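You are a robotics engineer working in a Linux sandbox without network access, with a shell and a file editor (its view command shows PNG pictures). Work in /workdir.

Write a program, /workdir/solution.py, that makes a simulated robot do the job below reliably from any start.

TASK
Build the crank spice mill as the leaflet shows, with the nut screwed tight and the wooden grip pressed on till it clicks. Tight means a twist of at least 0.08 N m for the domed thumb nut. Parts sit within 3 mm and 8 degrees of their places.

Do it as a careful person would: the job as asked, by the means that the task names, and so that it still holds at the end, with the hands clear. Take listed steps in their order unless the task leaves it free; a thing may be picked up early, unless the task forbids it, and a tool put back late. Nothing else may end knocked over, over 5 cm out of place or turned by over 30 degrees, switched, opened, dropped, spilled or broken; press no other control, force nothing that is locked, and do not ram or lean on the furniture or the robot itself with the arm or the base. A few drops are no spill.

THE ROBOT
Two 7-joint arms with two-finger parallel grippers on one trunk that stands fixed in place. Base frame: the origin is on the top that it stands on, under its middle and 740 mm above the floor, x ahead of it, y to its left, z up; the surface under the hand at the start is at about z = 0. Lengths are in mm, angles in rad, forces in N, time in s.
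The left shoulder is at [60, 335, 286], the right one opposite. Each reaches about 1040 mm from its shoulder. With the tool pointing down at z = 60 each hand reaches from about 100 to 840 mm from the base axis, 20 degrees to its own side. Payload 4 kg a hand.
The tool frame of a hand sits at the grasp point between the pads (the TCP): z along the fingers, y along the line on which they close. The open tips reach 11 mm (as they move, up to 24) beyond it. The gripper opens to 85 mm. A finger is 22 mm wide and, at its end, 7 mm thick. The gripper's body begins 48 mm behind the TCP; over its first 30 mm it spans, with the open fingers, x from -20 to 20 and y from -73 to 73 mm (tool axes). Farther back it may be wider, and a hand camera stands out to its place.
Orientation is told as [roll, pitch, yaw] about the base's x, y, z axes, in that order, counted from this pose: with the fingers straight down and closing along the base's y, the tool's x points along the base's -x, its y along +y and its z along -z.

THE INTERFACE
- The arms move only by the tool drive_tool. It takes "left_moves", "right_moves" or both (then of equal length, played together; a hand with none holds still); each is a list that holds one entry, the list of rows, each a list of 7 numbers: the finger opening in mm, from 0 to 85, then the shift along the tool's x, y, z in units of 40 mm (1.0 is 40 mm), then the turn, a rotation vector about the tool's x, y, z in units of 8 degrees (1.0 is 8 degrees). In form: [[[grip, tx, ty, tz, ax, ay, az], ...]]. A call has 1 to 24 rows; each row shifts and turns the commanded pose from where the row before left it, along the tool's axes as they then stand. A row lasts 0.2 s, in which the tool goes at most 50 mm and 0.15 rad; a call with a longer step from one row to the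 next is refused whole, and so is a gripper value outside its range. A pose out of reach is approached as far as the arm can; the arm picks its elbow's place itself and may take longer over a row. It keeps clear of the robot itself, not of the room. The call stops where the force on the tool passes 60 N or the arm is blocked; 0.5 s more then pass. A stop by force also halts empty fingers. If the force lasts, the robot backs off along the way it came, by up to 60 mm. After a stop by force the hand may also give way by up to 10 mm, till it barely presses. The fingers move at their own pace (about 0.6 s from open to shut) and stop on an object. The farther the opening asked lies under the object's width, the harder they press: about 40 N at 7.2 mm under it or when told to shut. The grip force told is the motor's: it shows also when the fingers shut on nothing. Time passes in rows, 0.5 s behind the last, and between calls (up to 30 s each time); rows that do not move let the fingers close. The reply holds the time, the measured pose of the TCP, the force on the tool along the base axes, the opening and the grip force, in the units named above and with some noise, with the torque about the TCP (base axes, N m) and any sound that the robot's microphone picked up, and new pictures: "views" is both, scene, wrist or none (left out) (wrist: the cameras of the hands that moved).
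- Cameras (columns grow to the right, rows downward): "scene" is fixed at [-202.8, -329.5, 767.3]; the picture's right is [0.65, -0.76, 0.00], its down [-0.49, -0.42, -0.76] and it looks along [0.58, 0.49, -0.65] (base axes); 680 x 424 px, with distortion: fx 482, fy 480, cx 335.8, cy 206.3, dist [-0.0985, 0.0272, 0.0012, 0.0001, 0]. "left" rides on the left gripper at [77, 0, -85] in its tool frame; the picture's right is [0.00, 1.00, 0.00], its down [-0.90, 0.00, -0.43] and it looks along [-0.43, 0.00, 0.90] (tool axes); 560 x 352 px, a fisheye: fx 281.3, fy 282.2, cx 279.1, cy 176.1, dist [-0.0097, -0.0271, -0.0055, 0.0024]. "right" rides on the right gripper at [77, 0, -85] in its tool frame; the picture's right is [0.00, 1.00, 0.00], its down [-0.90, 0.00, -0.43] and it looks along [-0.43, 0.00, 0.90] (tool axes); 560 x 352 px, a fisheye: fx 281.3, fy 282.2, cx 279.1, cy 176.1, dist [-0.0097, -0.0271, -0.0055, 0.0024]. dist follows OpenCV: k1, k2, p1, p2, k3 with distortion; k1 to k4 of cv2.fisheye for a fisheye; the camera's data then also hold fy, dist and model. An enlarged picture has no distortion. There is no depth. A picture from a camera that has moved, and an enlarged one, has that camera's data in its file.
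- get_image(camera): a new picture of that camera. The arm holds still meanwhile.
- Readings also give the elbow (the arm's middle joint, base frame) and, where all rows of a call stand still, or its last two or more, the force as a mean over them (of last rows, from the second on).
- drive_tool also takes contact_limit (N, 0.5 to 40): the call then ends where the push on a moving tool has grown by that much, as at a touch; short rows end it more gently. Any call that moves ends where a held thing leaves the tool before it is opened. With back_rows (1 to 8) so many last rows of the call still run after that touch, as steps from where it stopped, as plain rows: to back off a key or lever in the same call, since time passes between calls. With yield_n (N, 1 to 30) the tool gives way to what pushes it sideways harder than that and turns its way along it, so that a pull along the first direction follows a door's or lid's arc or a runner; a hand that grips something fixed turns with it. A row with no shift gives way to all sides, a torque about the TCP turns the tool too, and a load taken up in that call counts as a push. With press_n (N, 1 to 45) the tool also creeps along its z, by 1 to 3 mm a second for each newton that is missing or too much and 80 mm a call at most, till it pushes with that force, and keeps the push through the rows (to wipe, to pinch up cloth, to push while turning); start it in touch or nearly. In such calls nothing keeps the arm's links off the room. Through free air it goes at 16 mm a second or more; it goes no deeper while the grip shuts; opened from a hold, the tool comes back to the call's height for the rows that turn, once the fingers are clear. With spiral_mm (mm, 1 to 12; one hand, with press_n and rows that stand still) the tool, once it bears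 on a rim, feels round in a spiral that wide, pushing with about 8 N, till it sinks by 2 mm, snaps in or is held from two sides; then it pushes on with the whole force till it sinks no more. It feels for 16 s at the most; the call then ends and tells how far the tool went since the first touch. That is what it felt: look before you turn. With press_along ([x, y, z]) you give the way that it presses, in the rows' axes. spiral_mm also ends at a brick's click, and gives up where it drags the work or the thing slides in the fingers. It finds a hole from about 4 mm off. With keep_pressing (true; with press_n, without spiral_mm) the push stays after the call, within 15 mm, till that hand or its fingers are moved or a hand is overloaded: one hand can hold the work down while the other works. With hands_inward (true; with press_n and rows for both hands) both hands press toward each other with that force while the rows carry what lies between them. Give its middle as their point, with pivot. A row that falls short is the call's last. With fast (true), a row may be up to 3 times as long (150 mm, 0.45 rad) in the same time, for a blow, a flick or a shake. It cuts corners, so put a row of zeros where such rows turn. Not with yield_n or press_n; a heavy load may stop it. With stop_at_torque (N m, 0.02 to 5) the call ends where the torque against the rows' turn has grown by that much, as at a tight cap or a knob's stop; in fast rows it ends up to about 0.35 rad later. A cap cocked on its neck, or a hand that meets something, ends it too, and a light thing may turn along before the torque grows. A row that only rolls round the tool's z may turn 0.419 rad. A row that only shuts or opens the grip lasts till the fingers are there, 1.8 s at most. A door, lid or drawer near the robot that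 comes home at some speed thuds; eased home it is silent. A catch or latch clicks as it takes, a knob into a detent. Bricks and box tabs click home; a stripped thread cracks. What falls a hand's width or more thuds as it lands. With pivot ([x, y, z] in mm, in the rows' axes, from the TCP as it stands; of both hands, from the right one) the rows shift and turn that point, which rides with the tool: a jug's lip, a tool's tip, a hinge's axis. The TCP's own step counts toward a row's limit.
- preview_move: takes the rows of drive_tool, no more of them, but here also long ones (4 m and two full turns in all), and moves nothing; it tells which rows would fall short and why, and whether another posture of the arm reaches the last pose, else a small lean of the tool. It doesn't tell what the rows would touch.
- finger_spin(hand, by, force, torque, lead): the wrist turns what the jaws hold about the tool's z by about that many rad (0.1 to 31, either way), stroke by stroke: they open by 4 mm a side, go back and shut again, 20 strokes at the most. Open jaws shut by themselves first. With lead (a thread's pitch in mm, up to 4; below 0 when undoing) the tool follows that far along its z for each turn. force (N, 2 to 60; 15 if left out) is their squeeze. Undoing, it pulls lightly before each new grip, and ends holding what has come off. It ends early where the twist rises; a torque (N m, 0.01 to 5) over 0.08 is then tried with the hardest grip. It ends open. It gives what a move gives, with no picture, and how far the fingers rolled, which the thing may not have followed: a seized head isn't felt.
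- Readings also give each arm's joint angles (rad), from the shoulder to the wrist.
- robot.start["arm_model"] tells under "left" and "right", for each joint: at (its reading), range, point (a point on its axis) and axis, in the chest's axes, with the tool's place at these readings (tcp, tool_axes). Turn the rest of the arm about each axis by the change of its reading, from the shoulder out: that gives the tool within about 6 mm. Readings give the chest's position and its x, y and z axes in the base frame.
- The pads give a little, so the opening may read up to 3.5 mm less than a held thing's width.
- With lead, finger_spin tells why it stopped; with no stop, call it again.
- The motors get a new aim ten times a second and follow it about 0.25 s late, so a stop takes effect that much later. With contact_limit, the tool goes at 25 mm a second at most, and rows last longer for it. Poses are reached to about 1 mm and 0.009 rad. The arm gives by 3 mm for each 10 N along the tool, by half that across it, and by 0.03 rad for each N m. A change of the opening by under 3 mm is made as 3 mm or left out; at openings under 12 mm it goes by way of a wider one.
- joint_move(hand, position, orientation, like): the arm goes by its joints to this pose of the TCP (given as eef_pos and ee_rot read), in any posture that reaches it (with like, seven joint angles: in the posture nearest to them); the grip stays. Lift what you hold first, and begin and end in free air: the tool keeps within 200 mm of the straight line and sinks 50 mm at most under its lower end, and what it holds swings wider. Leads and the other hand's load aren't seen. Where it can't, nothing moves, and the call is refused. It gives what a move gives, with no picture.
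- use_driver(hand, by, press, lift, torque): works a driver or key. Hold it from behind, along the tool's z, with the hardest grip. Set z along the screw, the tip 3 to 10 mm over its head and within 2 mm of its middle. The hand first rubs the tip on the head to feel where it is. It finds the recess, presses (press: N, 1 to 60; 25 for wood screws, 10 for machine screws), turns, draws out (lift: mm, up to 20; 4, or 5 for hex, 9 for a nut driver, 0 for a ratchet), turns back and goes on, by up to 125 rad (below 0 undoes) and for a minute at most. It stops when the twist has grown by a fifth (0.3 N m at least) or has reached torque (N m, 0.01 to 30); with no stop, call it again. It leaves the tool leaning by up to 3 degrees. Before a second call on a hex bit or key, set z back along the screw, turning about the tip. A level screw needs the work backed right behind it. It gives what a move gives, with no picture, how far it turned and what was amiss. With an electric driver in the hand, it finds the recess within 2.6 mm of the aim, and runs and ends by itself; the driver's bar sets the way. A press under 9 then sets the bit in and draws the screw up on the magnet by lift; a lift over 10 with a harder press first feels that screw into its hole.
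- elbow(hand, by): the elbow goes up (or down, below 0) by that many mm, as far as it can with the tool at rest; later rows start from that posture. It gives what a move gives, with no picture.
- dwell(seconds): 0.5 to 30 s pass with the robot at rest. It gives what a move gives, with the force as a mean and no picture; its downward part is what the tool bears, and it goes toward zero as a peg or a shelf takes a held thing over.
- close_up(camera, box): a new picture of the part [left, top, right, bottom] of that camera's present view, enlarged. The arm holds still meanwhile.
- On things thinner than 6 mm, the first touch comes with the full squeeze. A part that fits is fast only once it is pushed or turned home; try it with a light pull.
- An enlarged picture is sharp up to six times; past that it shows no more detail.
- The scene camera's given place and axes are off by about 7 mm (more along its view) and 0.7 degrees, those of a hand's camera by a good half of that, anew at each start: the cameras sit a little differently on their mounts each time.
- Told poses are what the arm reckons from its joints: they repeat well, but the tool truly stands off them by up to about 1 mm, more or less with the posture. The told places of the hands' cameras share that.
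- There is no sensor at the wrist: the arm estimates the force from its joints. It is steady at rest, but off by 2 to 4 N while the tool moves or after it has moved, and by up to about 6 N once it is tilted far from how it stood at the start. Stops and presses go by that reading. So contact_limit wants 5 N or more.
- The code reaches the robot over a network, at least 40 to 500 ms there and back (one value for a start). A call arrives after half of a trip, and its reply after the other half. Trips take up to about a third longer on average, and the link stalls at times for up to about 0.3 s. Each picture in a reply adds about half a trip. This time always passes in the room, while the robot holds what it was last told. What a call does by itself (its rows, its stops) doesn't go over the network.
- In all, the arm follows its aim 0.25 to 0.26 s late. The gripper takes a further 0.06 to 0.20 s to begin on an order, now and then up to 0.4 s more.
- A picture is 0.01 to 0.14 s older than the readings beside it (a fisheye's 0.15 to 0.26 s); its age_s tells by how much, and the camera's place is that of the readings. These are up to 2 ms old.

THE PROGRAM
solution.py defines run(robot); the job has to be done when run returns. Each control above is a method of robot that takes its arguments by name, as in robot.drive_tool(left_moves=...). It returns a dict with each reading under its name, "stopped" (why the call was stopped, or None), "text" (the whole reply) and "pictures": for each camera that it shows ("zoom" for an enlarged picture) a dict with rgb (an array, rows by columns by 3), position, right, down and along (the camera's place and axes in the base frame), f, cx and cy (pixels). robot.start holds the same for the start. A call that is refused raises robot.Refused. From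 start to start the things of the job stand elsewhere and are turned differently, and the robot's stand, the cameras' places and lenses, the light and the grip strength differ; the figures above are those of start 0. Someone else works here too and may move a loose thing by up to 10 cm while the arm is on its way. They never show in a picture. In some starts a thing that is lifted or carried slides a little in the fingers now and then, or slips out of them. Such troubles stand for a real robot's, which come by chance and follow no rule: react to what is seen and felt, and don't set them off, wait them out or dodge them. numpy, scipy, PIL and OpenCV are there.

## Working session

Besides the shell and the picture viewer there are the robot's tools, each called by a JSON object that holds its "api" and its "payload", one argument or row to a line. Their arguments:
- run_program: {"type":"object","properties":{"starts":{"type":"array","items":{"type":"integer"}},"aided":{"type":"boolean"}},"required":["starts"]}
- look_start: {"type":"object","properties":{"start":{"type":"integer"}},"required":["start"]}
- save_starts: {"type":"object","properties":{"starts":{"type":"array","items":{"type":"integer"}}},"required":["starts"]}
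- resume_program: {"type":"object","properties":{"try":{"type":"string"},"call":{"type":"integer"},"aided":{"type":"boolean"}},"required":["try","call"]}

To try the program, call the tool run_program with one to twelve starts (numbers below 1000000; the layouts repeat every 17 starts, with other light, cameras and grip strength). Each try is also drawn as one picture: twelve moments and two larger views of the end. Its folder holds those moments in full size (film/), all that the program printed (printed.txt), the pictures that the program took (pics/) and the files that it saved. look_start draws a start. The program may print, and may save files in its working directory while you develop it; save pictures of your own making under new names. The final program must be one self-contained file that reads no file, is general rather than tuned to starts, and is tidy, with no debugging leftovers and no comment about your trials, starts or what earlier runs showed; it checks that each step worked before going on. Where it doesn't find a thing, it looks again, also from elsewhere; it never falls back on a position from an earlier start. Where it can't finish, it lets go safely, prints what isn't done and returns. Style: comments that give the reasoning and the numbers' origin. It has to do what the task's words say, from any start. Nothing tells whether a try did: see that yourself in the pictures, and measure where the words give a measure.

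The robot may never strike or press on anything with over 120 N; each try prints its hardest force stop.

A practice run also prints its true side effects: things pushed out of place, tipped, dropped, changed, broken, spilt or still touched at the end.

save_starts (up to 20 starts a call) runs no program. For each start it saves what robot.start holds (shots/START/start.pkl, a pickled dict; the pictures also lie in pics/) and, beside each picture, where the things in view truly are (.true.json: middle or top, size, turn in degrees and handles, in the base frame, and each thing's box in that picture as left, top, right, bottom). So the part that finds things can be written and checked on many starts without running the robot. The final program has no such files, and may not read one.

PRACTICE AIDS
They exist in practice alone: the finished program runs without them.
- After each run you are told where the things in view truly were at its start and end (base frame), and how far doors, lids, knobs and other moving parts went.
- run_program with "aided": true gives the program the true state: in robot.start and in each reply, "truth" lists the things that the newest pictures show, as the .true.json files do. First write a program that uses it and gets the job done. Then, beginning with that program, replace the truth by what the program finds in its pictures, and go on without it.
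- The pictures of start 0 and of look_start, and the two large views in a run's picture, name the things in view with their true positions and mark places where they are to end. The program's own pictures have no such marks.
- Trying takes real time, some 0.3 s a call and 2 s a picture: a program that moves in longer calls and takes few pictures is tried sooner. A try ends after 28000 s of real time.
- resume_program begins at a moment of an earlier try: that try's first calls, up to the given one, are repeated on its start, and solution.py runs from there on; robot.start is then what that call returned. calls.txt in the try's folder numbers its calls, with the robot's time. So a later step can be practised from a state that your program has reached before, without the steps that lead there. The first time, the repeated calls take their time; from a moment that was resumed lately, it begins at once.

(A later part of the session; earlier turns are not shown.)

```bash
cd /workdir; cat dev/p8_bench.py dev/p9a_mover.py dev/p9b_finder.py
```

```text
# ======================================================================================
# What is known of the bench
# ======================================================================================

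def best_views(views, point, count=4):
    """The views that look down on a point most steeply."""
    def merit(view):
        pixel = view.project(point)
        clear = sample(clear_pixels(view), pixel[None, None])[0, 0] * view.shows(pixel)
        return clear * unit(view.camera[:3, 3] - point)[2]
    return [view for view in sorted(views, key=merit, reverse=True)[:count] if merit(view) > 0.3]


def colours_fit(name, frame, views):
    """Whether most of what the views show at that place has the thing's colour."""
    if name not in HUES:
        return True
    points = carry(frame, SHAPES[name].top)
    _, green, blue = np.vstack([sample(tones(view), view.project(points)[None])[0]
                                for view in views]).T
    (least, most), (darkest, lightest) = HUES[name], SHADES.get(name, (0, 6))
    return np.mean((least < green - blue) & (green - blue < most)
                   & (darkest < green) & (green < lightest)) > 0.55


def stances(name):
    """The ways in which a thing may lie on the bench."""
    if name == "crank":  # flat, across something, or with either end up on a rim
        return [pose(turn([0, pitch, 0]), height * UP)
                for height, pitch in ((2, 0), (13, 0), (2, -0.3), (18, 0.25))]
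    if name in FURNITURE:  # half a turn on from here, these face the robot
        return [pose(about_z(np.pi))]
    return [pose(None, 0 * UP if name == "body" else 3 * UP)]


def readings(name, frame):
    """The poses that a rough sighting of a thing could also stand for."""
    def about(point, *turns):
        return [frame @ pose(rotation, point) @ pose(None, np.negative(point)) for rotation in turns]

    if name == "crank":  # it may lie on a rim, on a rest or on another part
        return about([38, 0, 3], *(about_z(end) @ turn([0, pitch, 0]) @ turn([roll, 0, 0])
                                   for end in (0, np.pi) for roll, pitch in
                                   ((0, 0), (0, 0.3), (0, -0.3), (0.7, 0), (-0.7, 0))))
    if name == "leaflet":  # its long level edges tell little of where it ends
        return [frame @ pose(None, [aside, 0, 0]) for aside in range(-210, 211, 15)]
    if name == "drawer":
        return [frame, *about([0, 36, 0], about_z(np.pi)), *about([0, 42, 0], about_z(np.pi))]
    return [frame]


class Bench:
    """Where the things stand, as last seen."""

    def __init__(self):
        self.places = {}

    def floor(self, point):
        """The height of what a thing would stand on there."""
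        for name in self.places.keys() & TRAYS:
            if np.all(np.abs(carry(inverse(self.places[name]), point)[:2]) < SHAPES[name].high[:2]):
                return TRAY_FLOOR
        return 0.0

    def neighbours(self, name, frame):
        """The things that may hide some of this one, as (shape, frame)."""
        middle = carry(frame, SHAPES[name].middle)
        return [(SHAPES[other], place) for other, place in self.places.items()
                if other not in (name, *FURNITURE) and SHAPES[name].reach + SHAPES[other].reach
                > np.linalg.norm(carry(place, SHAPES[other].middle) - middle)]

    def ruled_out(self, name, frame):
        """Whether a thing with this pose would lie within another, or be one of the drawings
        on the leaflet. That stands right behind the body and faces the robot."""
        if name == "leaflet":
            behind, aside, _ = frame[:3, 3] - self.places["body"][:3, 3]
            return behind < 80 or abs(aside) > 70 or frame[0, 1] < np.cos(0.2)
        if name in TRAYS:
            return np.mean([self.floor(at) > 0 for at in carry(frame, SHAPES[name].cloud[::20])]) > 0.1
        points = carry(frame, SHAPES[name].top)
        if "leaflet" in self.places:
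            aside, behind, _ = carry(inverse(self.places["leaflet"]), points.mean(axis=0))
            if abs(aside) < SHAPES["leaflet"].high[0] and behind > 15:
                return True
        return any(np.mean(shape.holds(carry(inverse(place), points))) > 0.15
                   for shape, place in self.neighbours(name, frame))

    def measure(self, name, frames, views, doubt):
        """The best fit of a thing that stands on the bench, from any of these poses."""
        others = self.neighbours(name, frames[0])
        free = SLIDE + SWIVEL * (name in PERIODS)
        if name == "crank":
            free += LIFT + TILT
        elif name not in FURNITURE:
            height = self.floor(carry(frames[0], SHAPES[name].middle)) + (name == "spindle")
            frames = [upright(frame, height) for frame in frames]
        return max((fit(SHAPES[name], frame, views, free, doubt, others) for frame in frames),
                   key=share_of)

    def sightings(self, name, chart):
        """Fits of a thing to the four likeliest places on a chart, the best first."""
        shape, found = SHAPES[name], []
        for score, frame in chart.guesses(shape, stances(name), PERIODS.get(name, 0)):
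            views = best_views(chart.views, carry(frame, shape.middle))
            starts = [start for start in readings(name, frame) if not self.ruled_out(name, start)]
            if views and starts and colours_fit(name, frame, views):
                sighting = self.measure(name, starts, views, 4.0)
                if not self.ruled_out(name, sighting.frame):
                    found.append((score + sighting.share, sighting))
            if len(found) == 4:
                break
        return [sighting for _, sighting in sorted(found, key=lambda entry: -entry[0])]


# ======================================================================================
# Getting about
# ======================================================================================

WRIST_CEILING = 580.0  # a shelf hangs over the bench from 640 mm up
CARRY_HEIGHT = 62.0  # over every low part, also one that has been moved unseen
PARK_HEIGHT = 245.0  # over the finished mill, which is 211 mm high
STRAIN_LIMIT = 0.8
COLUMN = Lathe([(0, 0), (52, 0), (52, 190), (72, 210), (72, 360), (0, 360)]).surface(8.0)
MAST = rod(58, 0, 330).surface(8.0)


def cost_of(option):
    return option[0]


class Mover:
    """Moves the hands about the bench, clear of what is known to stand there."""

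    def __init__(self, robot):
        self.rig = Rig(robot)
        self.bench = Bench()
        self.places = self.bench.places
        self.middle = 0.0  # the y of the middle of the work
        self.parks = {}

    def obstacles(self, arm, without=(), at_once=False):
        """Points on all that this hand could run into. Unless the other hand has to stay
        where it is, plans count on its being parked by then."""
        other = self.rig.other(arm)
        there = other.pose if other.needed or at_once else self.parks[other]
        clouds = [MAST, *(COLUMN + each.shoulder * [1, 1, 0] for each in self.rig.arms)]
        clouds += [carry(there, block.surface(10.0)) for block in self.hand(other)]
        clouds += [carry(frame, SHAPES[name].cloud) for name, frame in self.places.items()
                   if name not in without]
        return np.vstack(clouds)

    def clearance(self, blocks, tool, obstacles):
        """How near these blocks in the tool's frame come to an obstacle, up to 30 mm. There are
        walls 195 mm behind the leaflet's foot, and 600 to 700 mm to the right of the work."""
        corners = np.vstack([block.corners for block in blocks])
        local = carry(inverse(tool), obstacles)
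        near = local[np.all((local > corners.min(0) - 30) & (local < corners.max(0) + 30), axis=1)]
        x, y, _ = carry(tool, corners).T
        return min(self.places["leaflet"][0, 3] + 180 - x.max(), y.min() - (self.middle - 590),
                   *(block.distance(near).min(initial=30.0) for block in blocks))

    def headroom(self, blocks, tool):
        """How high the lowest corner of these blocks is over the bench or a tray's floor."""
        corners = carry(tool, np.vstack([block.corners for block in blocks]))
        return min(corner[2] - self.bench.floor(corner)
                   for corner in corners[np.argsort(corners[:, 2])[:8]])

    def hand(self, arm):
        """The gripper and what it holds, as blocks."""
        blocks = gripper(arm.width if arm.load else max(arm.opening, arm.width))
        return blocks + [arm.load.bounds()] if arm.load else blocks

    def travel(self, arm, goal, opening=None):
        """Up, across and down to the goal, once the other hand is out of the way."""
        other = self.rig.other(arm)
        if not other.needed:
            self.park(other)
        self.cross(arm, goal, opening)

    def park(self, arm):
        if gap(arm.aim, self.parks[arm])[0] > 5:
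            self.cross(arm, self.parks[arm])

    def cross(self, arm, goal, opening=None):
        """Empty jaws go to the new opening on the way across, when they are clear."""
        opening = arm.opening if arm.load or opening is None else opening
        way = self.find_way(arm, goal, self.hand(arm) + gripper(opening) * (opening != arm.opening))
        if opening != arm.opening and way[0][2, 3] > arm.aim[2, 3] + 1:
            arm.go(way[0])
        arm.opening = opening
        for part in np.array_split(way, len(way) // 14 + 1):
            arm.go(*part, rest=1)
            arm.raise_elbow()

    def find_way(self, arm, goal, blocks):
        """The poses that lead straight up, across as low as is free, and down to the goal."""
        ends, obstacles = [arm.aim, goal], self.obstacles(arm, at_once=True)
        lowest = max(end[2, 3] for end in ends)
        if np.hypot(*(goal - arm.aim)[:2, 3]) > 60:
            ends = [shifted(end, max(0, CARRY_HEIGHT - self.headroom(blocks, end)) * UP)
                    for end in ends]
            lowest = min(end[2, 3] for end in ends)
        best = np.inf, None
        for height in np.arange(lowest, max(lowest, WRIST_CEILING - HAND) + 20, 20):
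            above = [shifted(end, max(0, height - end[2, 3]) * UP) for end in ends]
            routes = [(arm.route_strain(route) + 0.004 * len(route), [above[0], *route])
                      for route in arm.routes(*above)]
            for cost, route in sorted(routes, key=cost_of):
                cost += (height - lowest) / 400
                if cost < best[0]:
                    between = [blend(a, b, 0.5) for a, b in zip(route, route[1:])]
                    room = min(self.clearance(blocks, tool, obstacles) for tool in route + between)
                    if room > 1.0:
                        best = min(best, (cost + max(0, 15 - room) / 15, route), key=cost_of)
            if best[0] < 0.45 + (height - lowest) / 400:
                break
        if best[1] is None:
            raise Trouble(f"the {arm.side} hand has no free way")
        return [*best[1], goal]

    def draw_in(self, arm):
        """Bring a hand in from under the shelf, so that it is free to rise in a swing."""
        low = shifted(arm.aim, (PARK_HEIGHT - arm.aim[2, 3]) * UP)
        near = arm.hanging(heading(low[:3, 3] - arm.shoulder), 310, PARK_HEIGHT)
        arm.drive(low, pose(low[:3, :3], near[:3, 3]), rest=1)

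    def vantage(self, arm, point, radius, height, yaw, slant):
        """The reachable pose with a free view of a point that is nearest to the wished one."""
        blocks, obstacles = gripper(WIDE_OPEN), self.obstacles(arm)
        changes = itertools.product(wrap(circle(16)), (0, -0.15, 0.15, -0.3, 0.3, 0.5),
                                    (0, -0.3, 0.3, -0.55, 0.55), (1, 1.25, 0.8, 1.5))
        for aside, flatter, lean, farther in sorted(changes, key=lambda change: np.abs(
                np.subtract(change, [0, 0, 0, 1])) @ [0.5, 1.5, 0.7, 1.2]):
            tool = arm.looking_at(point, height * farther, yaw + aside, slant + flatter, lean)
            # The picture spans -0.18 to 1.06 rad from the fingers' line; the palm hides its end.
            if not (0 <= slant + flatter + lean <= 0.8 and arm.strain(tool) < 0.6
                    and tool[2, 3] - HAND * tool[2, 2] <= WRIST_CEILING):
                continue
            sight = carry(tool, arm.mount[:3, 3]) - point
            along = np.clip((obstacles - point) @ unit(sight), radius + 10, np.linalg.norm(sight))
            if (np.linalg.norm(obstacles - point - np.outer(along, unit(sight)), axis=1).min() > 8
                    and self.headroom(blocks, tool) > 25
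                    and self.clearance(blocks, tool, obstacles) > 15):
                return tool
        raise Trouble(f"the {arm.side} hand can't get a view of {np.round(point)}")

    def look(self, arm, point, radius, height, yaw, slant):
        """An enlarged picture of what lies within the radius round a point."""
        goal = self.vantage(arm, point, radius, height, yaw, slant)
        self.travel(arm, goal, WIDE_OPEN)
        return arm.zoom(ball(point, radius))

    def nearer_arm(self, point):
        """The empty arm that gets over a point more easily; at a tie, the one on that side."""
        return min((arm for arm in self.rig.arms if not arm.load), key=lambda arm: np.linalg.norm(point - arm.shoulder) / 1000 + min(
            1.0, arm.strain(pose(downward(arm.easy_yaw(point)), point * [1, 1, 0] + 200 * UP))))


# ======================================================================================
# Finding things
# ======================================================================================

# Looks at the body from which a hand camera's mount is worked out, as (roll, height, slant):
# rolling the hand shows a sideways offset, and two heights part it from a tilt.
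MOUNT_LOOKS = ((0, 288, 0.3), (1.5, 288, 0.1), (1.5, 170, 0.35), (0, 170, 0.15),
               (-1.5, 170, 0.35), (-1.5, 288, 0.55))
# Spots that together show the bench, as x and the distance to either side of the body.
SURVEY_SPOTS = ((440, 230), (200, 120), (200, 330), (380, 400))
OUTER_SPOTS = ((60, 180), (40, 450), (520, 330), (200, 0))
SURVEY_HEIGHT = 335.0
# Large and plain things are sought first, so that the small ones aren't found on them.
SEARCH_ORDER = (*FURNITURE, "drawer", "hopper", "cover", "spindle", "ring burr", "crank",
                "setting ring", "nut", "grip", "collar")
# The share of its edges from which a thing is worth a closer look, counts as seen where it
# is expected, and counts as found: close up, things give 0.43 and more, look-alikes 0.31.
GLIMPSED, SIGHTED, CERTAIN = 0.25, 0.3, 0.37
LINTEL = line_edge((-38, -50, 47.4), (38, -50, 47.4), 3.0)  # the top of the drawer's mouth


def fit_tip(frame, view, others=()):
    """The pose of an upright spindle by its tip, with the turn of its square."""
    found = max((fit(TIP, frame @ pose(about_z(yaw)), [view], SLIDE + SWIVEL, 2.0, others)
                 for yaw in (0, -np.pi / 6, np.pi / 6)), key=share_of)
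    if found.share < SIGHTED:
        raise Trouble("the spindle's tip doesn't show where it should")
    return found


class Finder(Mover):
    """Finds the things and measures where they stand."""

    def __init__(self, robot):
        super().__init__(robot)
        self.built = []  # the parts that are on the mill

    def survey(self):
        """Find the body, calibrate both hand cameras on it, and chart the bench."""
        for arm in self.rig.arms:
            arm.mount = NOMINAL_MOUNT
        self.places["body"] = self.first_sight()
        middle = self.places["body"][:3, 3]
        if not self.parks:
            # Till it is found, the leaflet is taken to stand as close behind the body as it can.
            self.places["leaflet"] = pose(about_z(-np.pi / 2), middle + [90, 0, 0])
            self.middle = middle[1]
            self.leave_start()
        close, wide = [], []
        for arm in self.rig.arms:
            for roll, height, slant in MOUNT_LOOKS:
                close.append(self.look(arm, middle + 43 * UP, 95, height,
                                       arm.easy_yaw(middle) + roll, slant))
                wide += [arm.snap()] * (height > 250)
            wide += [self.overlook(arm, spot) for spot in self.spots(arm, SURVEY_SPOTS)]
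        for doubt in (9.0, 2.0):
            found = fit(SHAPES["body"], self.places["body"], close, SLIDE + SWIVEL, doubt,
                        calibrate=self.rig.arms)
            self.places["body"] = found.frame
        if np.sort(found.shares)[2] < SIGHTED:
            raise Trouble("the pictures of the body don't agree")
        chart = Chart(wide, (-50, self.middle - 440), (720, self.middle + 480))
        shares = {}
        for name in SEARCH_ORDER:
            for sighting in self.bench.sightings(name, chart)[:1]:
                if sighting.share > GLIMPSED:
                    self.places[name], shares[name] = sighting.frame, sighting.share
        # No hand goes down to the bench before it is known where everything lies.
        for name in SEARCH_ORDER:
            if name != "leaflet" and shares.get(name, 0) < (GLIMPSED if name in TRAYS else CERTAIN):
                self.locate(name)

    def first_sight(self):
        """The body's rough place: where two pictures from uncalibrated cameras agree on it."""
        def pictures():
            yield View(self.rig.robot.get_image(camera="scene")["pictures"]["scene"])
            for roll, arm in itertools.product((0.0, 0.8, -0.8), self.rig.arms):
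                if self.parks:
                    yield self.overlook(arm, self.places["body"][:3, 3], roll)
                    continue
                if roll:  # a step toward the robot shows more of the bench, and uncovers it
                    arm.go(shifted(arm.aim, [-50, 0, 0]), rest=2)
                yield arm.snap()

        seen = []
        for view in pictures():
            for sighting in self.bench.sightings("body", Chart([view], (100, -450), (620, 550)))[:1]:
                if sighting.share > SIGHTED:
                    if any(gap(sighting.frame, other)[0] < 40 for other in seen):
                        return sighting.frame
                    seen.append(sighting.frame)
        raise Trouble("the mill's body is not to be seen")

    def leave_start(self):
        """Swing both arms out to either side of the work, as far as the wall allows."""
        for arm in self.rig.arms:
            self.draw_in(arm)
        for arm in self.rig.arms:
            aside = max(np.copysign(230, arm.shoulder[1]), self.middle - 480 - arm.shoulder[1])
            self.parks[arm] = arm.hanging(np.arcsin(min(aside, 230) / 330), 330, PARK_HEIGHT)
        for arm in self.rig.arms:
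            arm.swing(self.parks[arm])

    def spots(self, arm, pattern):
        side = np.sign(arm.shoulder[1])
        return [np.array([x, self.middle + side * aside, 0]) for x, aside in pattern]

    def overlook(self, arm, spot, roll=0.0):
        """A wide picture of the bench round a spot."""
        goal = self.vantage(arm, spot, 160, SURVEY_HEIGHT, arm.easy_yaw(spot) + roll, 0.2)
        self.travel(arm, goal, WIDE_OPEN)
        return arm.snap()

    def inspect(self, arm, name, frame, yaw):
        """Measure a thing in close pictures, steep and slanting. True if it is there."""
        shape = SHAPES[name]
        middle = carry(frame, shape.middle)
        looks = [(0, 0.15), (0, 0.5)] + [(1.4, 0.45)] * (name == "crank")
        views = [self.look(arm, middle, shape.reach + 12, 140 + shape.reach, yaw + roll, slant)
                 for roll, slant in looks]
        found = self.bench.measure(name, readings(name, frame), views, 3.0)
        if (found.share < CERTAIN or min(found.shares) < 0.7 * SIGHTED
                or not colours_fit(name, found.frame, views)):
            return False
        if name == "spindle":
            view = self.look(arm, carry(found.frame, 132 * UP), 22, 135, yaw, 0.5)
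            found = fit_tip(found.frame, view)
        self.note(name, found.frame)
        return True

    def note(self, name, frame):
        """Record a thing's pose; what has been built onto the body goes along with it."""
        if name == "body":  # its sides look alike, so take the turn nearest to the last one
            old = self.places["body"]
            change = heading(frame[:3, 0]) - heading(old[:3, 0])
            frame = frame @ pose(about_z(wrap(change, np.pi / 2) - change))
            for part in self.built:
                self.places[part] = frame @ inverse(old) @ self.places[part]
        self.places[name] = frame

    def seek(self, name, near=None):
        """Look for a thing round a place, then over the whole bench."""
        if name != "body":
            self.places.pop(name, None)
        spots = [spot for pattern in (SURVEY_SPOTS, OUTER_SPOTS) for arm in self.rig.arms
                 for spot in self.spots(arm, pattern)]
        if near is not None:
            spots = sorted([near * [1, 1, 0], *spots], key=lambda spot: np.hypot(*(spot - near)[:2]))
        for spot in spots:
            arm = self.nearer_arm(spot)
            try:
                views = [self.overlook(arm, spot, roll) for roll in (-0.8, 0.8)]
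                chart = Chart(views, spot[:2] - 230, spot[:2] + 230)
                for sighting in self.bench.sightings(name, chart)[:2]:
                    place = sighting.frame[:3, 3]
                    arm = self.nearer_arm(place)
                    if sighting.share > GLIMPSED and self.inspect(arm, name, sighting.frame,
                                                                  arm.easy_yaw(place)):
                        return
            except Trouble as trouble:
                print(f"looking for the {name}: {trouble}")
        raise Trouble(f"the {name} is not to be found")

    def locate(self, name, arm=None, yaw=None):
        """Bring a thing's place up to date; it may have been moved."""
        if name not in self.places:
            return self.seek(name)
        place = self.places[name][:3, 3]
        arm = arm or self.nearer_arm(place)
        if not self.inspect(arm, name, self.places[name], arm.easy_yaw(place) if yaw is None else yaw):
            print(f"the {name} is not where it was")
            self.seek(name, place)

    def shows_mouth(self, frame):
        """Whether the side of the body that is -y in this frame has the drawer's mouth."""
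        middle = carry(frame, [0, -50, 30])
        view = self.look(self.nearer_arm(middle), middle, 60, 190, heading(frame[:3, 1]), 0.7)
        edges = Edges(view, carry(frame, LINTEL[:, :3]), LINTEL[:, 3:] @ frame[:3, :3].T, 4.0)
        # The mouth's top edge is borne out along 0.9 of its length; the wood's figure on a
        # plain side is less straight, and gives 0.4 at the most.
        return max(np.mean(edges.match(np.full(len(LINTEL), offset), 0.4)[1])
                   for offset in np.arange(-2, 2.1, 0.25)) > 0.62
```

```bash
cd /workdir; cat dev/p9c_handler.py dev/dbg.py
```

```text
# ======================================================================================
# Taking things up and setting them down
# ======================================================================================

TOUCH = 6.0  # N; the force reading wanders by up to 4 N in a move
PAD = 11.0  # half a pad's width; things are held that far in from the fingertips as well
LEANS = (0, -0.25, 0.25, -0.45, 0.45, -0.65, 0.65)
RESTING = 1.5  # the cost of setting a thing down to take it anew, against strain and lean
# How wide a round thing is where it is pinched, and how far over its foot the fingertips
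# end: that keeps them off what it will sit on.
PINCHES = {"ring burr": (52, 20.5), "cover": (24, 15.5), "collar": (18, 2.5),
           "setting ring": (35, 2), "nut": (23.3, 2), "grip": (27.8, 10)}
# How far a held thing may have slid along, and turned about, these axes: the level one in the
# pads' plane, the line on which they close, and the one along which its weight pulls.
SLIP = (1.0, 0.4, 3.0, 0.015, 0.1, 0.015)
RUN_UP = Box((-60, 60), (-195, 0), (6, 60))  # the room that the drawer needs before the body

Grasp = collections.namedtuple("Grasp", "cost tool width")


def pinch(point, yaw, lean, width, cost=0.0):
    """A grasp with the pads' middle over a point and their lowest corner at its height."""
    axes = downward(yaw, lean)
    pad = np.add(point, PAD * (np.cos(lean) + abs(np.sin(lean))) * UP)
    return Grasp(cost + abs(lean), pose(axes, pad - (tip_reach(width) - PAD) * axes[:, 2]), width)


def grasps(name):
    """The ways to take a thing; the tool's poses are in the thing's frame."""
    if name == "hopper":  # wider than the jaws: pinch its rim, along the slope of its wall
        return [Grasp(0.0, pose(turn(np.cross(UP, outward) * 0.33) @ downward(yaw),
                                45 * outward + 47.2 * UP), 6.7)
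                for yaw in circle(16) for outward in (level(yaw + np.pi / 2), level(yaw - np.pi / 2))]
    if name == "body":  # between the hole in its top and one of its sides
        return [Grasp(0.0, pose(downward(side + yaw), 35.6 * level(side) + 89 * UP), 34.5)
                for side in circle(4) for yaw in (-np.pi / 2, np.pi / 2)]
    if name == "drawer":  # just behind its front, or in its middle if the fingers lean
        return [pinch([0, 42 if lean else 14, 8], yaw, lean, 78)
                for yaw in (-np.pi / 2, np.pi / 2) for lean in LEANS]
    if name == "spindle":  # by its square
        return [pinch([0, 0, 127], yaw, lean, 5.9) for yaw in circle(4) for lean in LEANS[:5]]
    if name == "crank":  # best by its eye, with its whole length in the camera's view
        found = [pinch([x, 0, height], yaw, lean, 11.6 if x else 17.8,
                       x / 100 + 0.15 * (bool(x) == bool(yaw)) + 0.2 * height)
                 for x in (0, 28, 44, 58) for yaw in (0, np.pi) for lean in LEANS
                 for height in (1.0, 2.5)]
        # Where it lies along a rim or rolled against one, it can be fetched out by its pin.
        return found + [pinch([PIN[0], 0, height], yaw, lean, 6.0, 0.6 + height / 20)
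                        for yaw in (-np.pi / 2, np.pi / 2) for lean in LEANS for height in (7.5, 13)]
    width, height = PINCHES[name]
    return [pinch(height * UP, yaw, lean, width) for yaw in circle(24) for lean in LEANS]


def tightness(room):
    """The cost of working with so many mm to spare."""
    return np.inf if room < 1.0 else max(0.0, 8 - room) / 7


class Load:
    """A thing in a gripper. `hold` is its pose in the tool's frame."""

    def __init__(self, arm, name, home, view):
        self.arm, self.name, self.shape = arm, name, SHAPES[name]
        self.home, self.width = home, arm.width
        self.hold = self.taken = inverse(arm.pose) @ home
        # One picture tells distance poorly, but with much the same error each time. So later
        # fits are compared with this one, made while the thing still stands at a known height.
        self.seen = self.fitted(view, 0.0)

    @property
    def frame(self):
        return self.arm.pose @ self.hold

    def bounds(self):
        return Placed(self.shape.box, self.hold[:3, 3], self.hold[:3, :3])

    def fitted(self, view, drop):
        """The fit, in the tool's frame, of the thing after a slide by about `drop` mm."""
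        closing = view.tool[:3, 1]
        across = unit(np.cross(closing, UP))
        axes = np.stack([across, closing, np.cross(across, closing)], axis=1)
        sway = np.multiply(SLIP, [1, 3, 1, 3, 1, 1] if self.name == "hopper" else 1)
        found = fit(self.shape, shifted(view.tool @ self.taken, -drop * axes[:, 2]), [view],
                    range(6), 1.5, axes=axes, sway=sway)
        found.frame = inverse(view.tool) @ found.frame
        return found

    def check(self):
        """Look whether the thing has slid in the fingers, and follow it if it has."""
        view = self.arm.zoom(self.shape.surround(self.frame))
        found = self.fitted(view, 0.0)
        # Edges that lie close together can pass for each other, so a slide has to fit better.
        other = max((self.fitted(view, drop) for drop in range(-6, 22, 3)), key=share_of)
        found = other if other.share > found.share + 0.08 else found
        if found.share < 0.5 * self.seen.share:
            raise Trouble(f"the {self.name} doesn't show in the fingers as it did")
        before, after = (carry(each.frame, self.shape.cloud) for each in (self.seen, found))
        across = np.cross(after - before, unit(before - self.arm.mount[:3, 3]))
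        slid = np.linalg.norm(across, axis=1).mean() > 0.5
        self.hold = found.frame @ inverse(self.seen.frame) @ self.taken if slid else self.taken


class Handler(Finder):
    """Picks things up so that they can be used, if need be by way of a rest on the bench."""

    def seating(self, arm, name, hold, width):
        """The cost of putting a thing that is held so in its place, and its poses on the way."""
        raise NotImplementedError

    def takers(self, name):
        """The arms that could put a thing in its place."""
        raise NotImplementedError

    def loose(self):
        """The things that may be moved out of the way; the spindle needs its socket."""
        return [name for name in self.places
                if name not in ("spindle", "body", *FURNITURE, *self.built)]

    def plan(self, name, for_use, without=()):
        """The best (arm, grasp, opening) for a thing, or None."""
        frame, best = self.places[name], (np.inf, None)
        obstacles = {arm: self.obstacles(arm, (name, *without)) for arm in self.rig.arms}
        options = [(grasp.cost + arm.strain(frame @ grasp.tool), arm, grasp)
                   for arm in self.rig.arms for grasp in grasps(name)]
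        for cost, arm, grasp in sorted(options, key=cost_of):
            tool = frame @ grasp.tool
            if cost >= best[0] or cost - grasp.cost > STRAIN_LIMIT:
                continue
            if self.headroom(gripper(grasp.width), tool) < 0.6:
                continue
            squeeze, opening = min(
                (extra + tightness(self.clearance(gripper(opening) + gripper(grasp.width)[4:],
                                                  tool, obstacles[arm])), opening)
                for spare, extra in ((15, 0), (7, 0.2))
                for opening in [min(WIDE_OPEN, grasp.width + spare)])
            cost += squeeze + 0.5 * max(0, arm.strain(shifted(tool, 80 * UP)) - 0.5)
            if for_use and cost < best[0]:
                cost += min(RESTING, self.seating(arm, name, inverse(grasp.tool), grasp.width)[0])
            if cost < best[0]:
                best = cost, (arm, grasp, opening)
        return best[1]

    def blocker(self, name, plan):
        """The loose thing that lies on this one or leaves no room for the fingers, if any."""
        shape, frame = SHAPES[name], self.places[name]
        loose = [other for other in self.loose() if other != name]
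        for other in loose:
            points = carry(inverse(frame) @ self.places[other], SHAPES[other].cloud)
            over = points[points[:, 2] > shape.middle[2], :2]
            if name in PINCHES and np.any(np.linalg.norm(over, axis=1) < shape.high[0] - 1):
                return other
        if plan is None:
            for other in sorted(loose, key=lambda other: gap(frame, self.places[other])[0])[:2]:
                if self.plan(name, False, [other]):
                    return other
            raise Trouble(f"no hand can get at the {name}")
        return None

    def pick(self, name, for_use=True):
        """Take a thing up, and return the arm that holds it."""
        if name not in self.places:
            self.seek(name)
        plan = self.plan(name, for_use)
        self.locate(name, *(plan[0], heading(-(self.places[name] @ plan[1].tool)[:3, 0])) if plan else ())
        plan = self.plan(name, for_use)
        blocker = self.blocker(name, plan)
        if blocker and for_use:
            self.set_down(self.pick(blocker, False))
            return self.pick(name)
        if plan is None:
            raise Trouble(f"no hand can get at the {name}")
        self.grasp(name, *plan)
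        plan[0].go(shifted(plan[0].aim, 25 * UP), step=8)
        return plan[0]

    def grasp(self, name, arm, grasp, opening):
        shape = SHAPES[name]

        def glance(frame, doubt, free=SLIDE):
            view = arm.zoom(shape.surround(frame))
            found = fit(shape, frame, [view], free, doubt, self.bench.neighbours(name, frame),
                        sway=(3, 3, 1.5, 0.1, 0.1, 0.1))
            if found.share < 0.7 * SIGHTED:
                raise Trouble(f"the {name} is not where it was measured")
            return found.frame, view

        tool = self.places[name] @ grasp.tool
        top = carry(self.places[name], shape.cloud)[:, 2].max()
        back = pose(None, [0, 0, (top + 12 - carry(tool, tip_reach(opening) * UP)[2]) / tool[2, 2]])
        self.travel(arm, tool @ back, opening)
        self.places[name], _ = glance(self.places[name], 2.0)
        tool = self.places[name] @ grasp.tool
        arm.go(tool @ back, rest=1)
        arm.settle(tool @ back, within=0.6)
        if arm.drive(arm.aim @ inverse(back), step=4, contact_limit=TOUCH + 2, rest=1):
            arm.go(arm.aim @ back, step=10)
            raise Trouble(f"the fingers met something on their way down to the {name}")
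        arm.settle(tool, within=0.4)
        arm.jaws(grasp.width - 8 if name == "drawer" else 0)
        try:
            if not -3.5 < arm.width - grasp.width < 2.5:
                raise Trouble(f"the jaws shut to {arm.width:.1f} mm on the {name}")
            free = {"crank": range(6), "spindle": SLIDE + TILT, "drawer": SLIDE + SWIVEL,
                    "body": SLIDE + SWIVEL}.get(name, SLIDE)
            frame, view = glance(arm.pose @ inverse(grasp.tool), 1.5, free)
        except Trouble:
            arm.jaws(opening)
            arm.go(arm.aim @ back, step=10)
            raise
        arm.load = Load(arm, name, frame, view)
        del self.places[name]

    def lower(self, arm, by, step=2.5):
        """Go straight down till a touch. True if there was one."""
        stopped = arm.drive(shifted(arm.aim, -by * UP), step=step, contact_limit=TOUCH, rest=2)
        self.still_held(arm)
        return bool(stopped)

    def still_held(self, arm):
        if arm.load and arm.width < arm.load.width - 2.5:
            raise Trouble(f"the {arm.load.name} has slipped out of the fingers")

    def release(self, arm):
        """Let go, and draw the fingers back along themselves till they are over the thing."""
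        load, frame = arm.load, arm.load.frame
        arm.jaws(load.width + 11)
        self.places[load.name], arm.load = frame, None
        tip = carry(arm.aim, tip_reach(arm.opening) * UP)[2]
        top = carry(frame, load.shape.cloud)[:, 2].max()
        arm.go(arm.aim @ pose(None, [0, 0, (top + 12 - tip) / min(arm.aim[2, 2], -0.5)]), step=10, rest=2)

    def resting_place(self, arm):
        """A free place from which the held thing is easily taken again."""
        load, best = arm.load, (np.inf, None)
        if load.name == "spindle":  # it stands only in its socket
            return load.home
        body, obstacles = self.places["body"], self.obstacles(arm)
        if load.name != "drawer" and "drawer" not in self.built:
            obstacles = np.vstack([obstacles, carry(self.site, RUN_UP.surface(15.0))])
        blocks, outline = gripper(min(WIDE_OPEN, load.width + 11)), [load.shape.box]
        stance = pose(None, load.shape.middle * [-1, -1, 0])
        ahead = body[:3, 3] - [170, 0, 0]
        spots = [np.array([x, body[1, 3] + aside, 0]) for x in range(150, 451, 30)
                 for aside in range(-330, 331, 30)]
        costs = [np.linalg.norm(spot - ahead) / 600 + min(
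            taker.strain(pose(downward(taker.easy_yaw(spot)), spot + 25 * UP))
            for taker in self.takers(load.name)) for spot in spots]
        for cost, spot in sorted(zip(costs, spots), key=cost_of):
            for yaw in circle(12) if cost < best[0] else ():
                frame = pose(about_z(yaw), spot + self.bench.floor(spot) * UP) @ stance
                tool = frame @ inverse(load.hold)
                total = cost + arm.strain(tool)
                if total < min(best[0], cost + STRAIN_LIMIT):
                    total += tightness(min(self.clearance(outline, frame, obstacles) - 20,
                                           self.clearance(blocks, tool, obstacles)))
                    best = min(best, (total, frame), key=cost_of)
        if best[1] is None:
            raise Trouble(f"there is no room to set the {load.name} down")
        return best[1]

    def set_down(self, arm):
        frame = self.resting_place(arm)
        hover = shifted(frame, 20 * UP)
        self.travel(arm, hover @ inverse(arm.load.hold))
        arm.load.check()
        arm.go(hover @ inverse(arm.load.hold), rest=1)
        self.lower(arm, 21)
        self.release(arm)

    def fetch(self, name):
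        """Get a thing into a hand that can put it in its place. Returns that arm."""
        for _ in range(4):
            arm = next((arm for arm in self.rig.arms if arm.load), None) or self.pick(name)
            load = arm.load
            if load.name == name and self.seating(arm, name, load.hold, load.width)[0] < np.inf:
                return arm
            self.set_down(arm)
        raise Trouble(f"the {name} can't be taken in a way that suits its place")


# ---- development hooks (not part of the final file)
import pickle, traceback, time as _time, base64
np.set_printoptions(suppress=True, precision=2, linewidth=200)
RESUME = None
#RESUME#
_S = dict(calls=0, views=[], fits={}, tag='', b=None, t0=_time.time())
_NAMES = {id(s): n for n, s in SHAPES.items()} | {id(TIP): 'TIP', id(CRANK_END): 'CRANK_END'}
def desc(F): return f"{np.round(F[:3,3],1)}{np.round(np.degrees(Rotation.from_matrix(F[:3,:3]).as_euler('xyz')),1)}"
_print = print; _LOG = open('log.txt', 'w')
def log(*a): _print(f"[{_S['calls']} v{len(_S['views'])} {_S['b'].rig.reading['time']:.0f}s]", *a, file=_LOG, flush=True)
def print(*a):
    log(*a)
    if not a[0].startswith('done'): _print(a[0][:110])
def hook(cls, name, after=None, before=None):
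    old = getattr(cls, name)
    def new(self, *a, **k):
        tag = _S['tag']; _S['tag'] = name
        if before: before(self, *a, **k)
        try: r = old(self, *a, **k)
        finally: _S['tag'] = tag
        if after: after(r, self, *a, **k)
        return r
    setattr(cls, name, new)
_call = Rig.call
def call(self, control, **k):
    r = _call(self, control, **k)
    if 'heard' in r['text']: log('HEARD', [l for l in r['text'].splitlines() if 'heard' in l])
    if r['stopped'] and 'changed by as much' not in r['stopped']: log('STOP', control, r['stopped'][:200])
    if control == 'finger_spin': a = getattr(self, k['hand']); log('spin', r['fingers rolled'], desc(a.pose), a.width, r[k['hand'] + '_wrist_torque'])
    return r
Rig.call = call
_vinit = View.__init__
def vinit(self, picture, arm=None):
    _vinit(self, picture, arm); self.call = _S['calls']; self.tag = _S['tag']
View.__init__ = vinit
def _keep(v):
    v.no = len(_S['views'])
    _S['views'].append(dict(tag=v.tag, call=v.call, png=cv2.imencode('.png', v.rgb, [cv2.IMWRITE_PNG_COMPRESSION, 1])[1].tobytes(), focal=v.focal, centre=v.centre, lens=v.lens, dist=v.dist, told=v.told,
                            side=v.arm.side if v.arm else None, tool=v.tool, opening=v.opening, mount=v.arm.mount.copy() if v.arm else None, places=dict(_S['b'].places)))
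    return v
for _n in ('snap', 'zoom'):
    def _mk(old): return lambda self, *a: (lambda v: v if hasattr(v, 'no') else _keep(v))(old(self, *a))
    setattr(Arm, _n, _mk(getattr(Arm, _n)))
_fit = fit
def fit(shape, frame, views, free, doubt=2.0, others=(), *a, **k):
    f = _fit(shape, frame, views, free, doubt, others, *a, **k); _S['last'] = f
    for v in views:
        if hasattr(v, 'no') and v.lens is None and f.share >= _S['fits'].get(v.no, dict(share=-1))['share']:
            _S['fits'][v.no] = dict(share=f.share, shares=f.shares, name=_NAMES.get(id(shape)), start=frame, frame=f.frame, others=[(_NAMES.get(id(s)), p) for s, p in others])
    return f
def best(): f = _S['fits'].get(len(_S['views']) - 1); return f"{np.round(f['shares'],2)} {desc(f['frame'])}" if f else ''
_LONG = {'body': 'mill body', 'drawer': 'grounds drawer', 'spindle': 'burr spindle', 'hopper': 'brass hopper', 'cover': 'hopper cover', 'collar': 'spacer collar', 'crank': 'crank arm', 'nut': 'domed thumb nut', 'grip': 'crank grip'}
def T(name, F=None):
    t = _S.get('truth', {}).get(_LONG.get(name, name))
    if not t: return ''
    F = _S['b'].places.get(name) if F is None else F
    return f" TRUE d{np.round(np.array(t['centre']) - carry(F, SHAPES[name].middle), 1)} yaw {t['yaw']:.0f} tilt {t['tilt']}" if F is not None else f" TRUE {t['centre']}"
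def J(a): return np.round(a.read('joint angles') * a.mirror, 1)
hook(Finder, 'survey', lambda r, s: [log('  ', n, desc(F)) for n, F in s.places.items()] + [log('mount', a.side, desc(inverse(NOMINAL_MOUNT) @ a.mount)) for a in s.rig.arms])
hook(Finder, 'inspect', lambda r, s, arm, name, frame, yaw: log('inspect', arm.side, name, r, best(), T(name, _S['fits'].get(len(_S['views']) - 1, dict(frame=frame))['frame'])))
hook(Finder, 'overlook'); hook(Finder, 'seek', before=lambda s, n, near=None: log('seek', n))
hook(Finder, 'shows_mouth', lambda r, s, f: log('mouth', r, desc(f)))
hook(Builder, 'choose_site', lambda r, s: log('site', desc(r[0]), r[1]))
hook(Handler, 'grasp', lambda r, s, name, arm, g, o: log('held', name, 'w', arm.width, best(), 'J', J(arm), T(name, arm.load.frame)), lambda s, name, arm, g, o: log('grasp', name, arm.side, 'cost', round(g.cost, 2), desc(s.places[name] @ g.tool), 'open', o, 'strain', round(arm.strain(s.places[name] @ g.tool), 2)))
def _pre(s): _S['hold'] = s.hold
hook(Load, 'check', lambda r, s: log('check', s.name, np.round(_S['fits'][len(_S['views']) - 1]['share'], 2), 'SLID ' + desc(inverse(s.taken) @ s.hold) if s.hold is not s.taken else '', T(s.name, s.frame)), _pre)
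hook(Handler, 'lower', lambda r, s, arm, *a, **k: log('lower', r, desc(arm.load.frame), 'F', arm.read('force')))
hook(Handler, 'release', before=lambda s, arm: log('release', arm.load.name, desc(arm.load.frame)))
hook(Builder, 'sight_entry', lambda r, s, *a: log('entry', best(), T('crank' if a[0].load.name == 'grip' else 'spindle' if 'spindle' in s.built and a[0].load.name != 'hopper' else 'body')))
hook(Builder, 'sight_body'); hook(Builder, 'sight_crank', lambda r, s, *a: log('crank', best(), T('crank'), T('nut'), T('grip')))
hook(Builder, 'sight_drawer', lambda r, s: log('drawer', r, best(), T('drawer')))
hook(Arm, 'jaws', lambda r, s, o: o == 0 and _S['tag'] == 'press_grip_on' and log('pliers', s.width, s.read('force'), desc(s.pose)))
hook(Builder, 'press_grip_on')
def _rec(s):
    log('   at', ' < '.join(f'{f.name}' for f in traceback.extract_tb(__import__('sys').exc_info()[2])[::-1] if f.name != 'new'), [(a.side, desc(a.pose), a.width) for a in s.rig.arms])
hook(Builder, 'recover', before=_rec)
hook(Builder, 'recover', before=lambda s: [log('   load', a.load.name, desc(a.load.frame), T(a.load.name, a.load.frame)) for a in s.rig.arms if a.load])
def _arr(s, goal, stopped):
    d, a = gap(s.pose, goal)
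    if stopped or d > 8 or a > .06: log('SHORT', s.side, J(s), 'model', np.round(s.posture(s.pose)[0], 1), 'goal', desc(goal), np.round(s.posture(goal)[0], 1), ' | '.join(l for l in s.rig.reading['text'].splitlines() if not l.startswith(('left_', 'right_', 'chest')))[:500])
hook(Arm, 'arrived', before=_arr)
def _snap(s, step):
    k = _S['step'] = _S.get('step', -1) + 1
    log('STEP', k, f"real {_time.time() - _S['t0']:.0f}s")
    if not any(a.load for a in s.rig.arms):
        pickle.dump(dict(step=k, call=_S['calls'], places=s.places, built=s.built, site=getattr(s, 'site', None), middle=s.middle, arms={a.side: dict(mount=a.mount, aim=a.aim, opening=a.opening, park=s.parks.get(a)) for a in s.rig.arms}), open(f'state{k}.pkl', 'wb'))
hook(Builder, 'attempt', before=_snap)
_init = Builder.__init__
def init(self, robot):
    if RESUME:
        robot.start['arm_model'] = {s: dict(point=[[60, 335 * k, 0]], axis=[[0, 0, -k]]) for s, k in (('left', 1), ('right', -1))}
        robot.start['pictures'] = {s: robot.get_image(camera=s)['pictures'][s] for s in ('left', 'right')}
    _init(self, robot); _S['b'] = self
    if RESUME:
        st = pickle.loads(base64.b64decode(RESUME)); _S['calls'] = st['call'] + 2; _S['skip'] = st['step']
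        self.places.update(st['places']); self.built = st['built']; self.site = st['site']; self.middle = st['middle']
        for a in self.rig.arms:
            d = st['arms'][a.side]; a.mount, a.aim, a.opening = d['mount'], d['aim'], d['opening']; self.parks[a] = d['park']
        old = self.attempt
        def attempt(step):
            if _S['skip'] > 0: _S['skip'] -= 1; _S['step'] = _S.get('step', -1) + 1; return True
            return old(step)
        self.attempt = attempt
Builder.__init__ = init
class Proxy:
    def __init__(s, r): s.r = r; s.start = r.start; s.Refused = r.Refused
    def __getattr__(s, n):
        def f(**k):
            _S['calls'] += 1; r = getattr(s.r, n)(**k)
            if r.get('truth'): _S['truth'] = {t['name']: t for t in (r['truth']['things'] if isinstance(r['truth'], dict) else r['truth'])}
            return r
        return f
_run = run
def run(robot):
    try: _run(Proxy(robot))
    except Exception: traceback.print_exc(file=__import__('sys').stdout)
    finally: pickle.dump(_S['views'], open('D.pkl', 'wb')); pickle.dump(_S['fits'], open('F.pkl', 'wb'))
```

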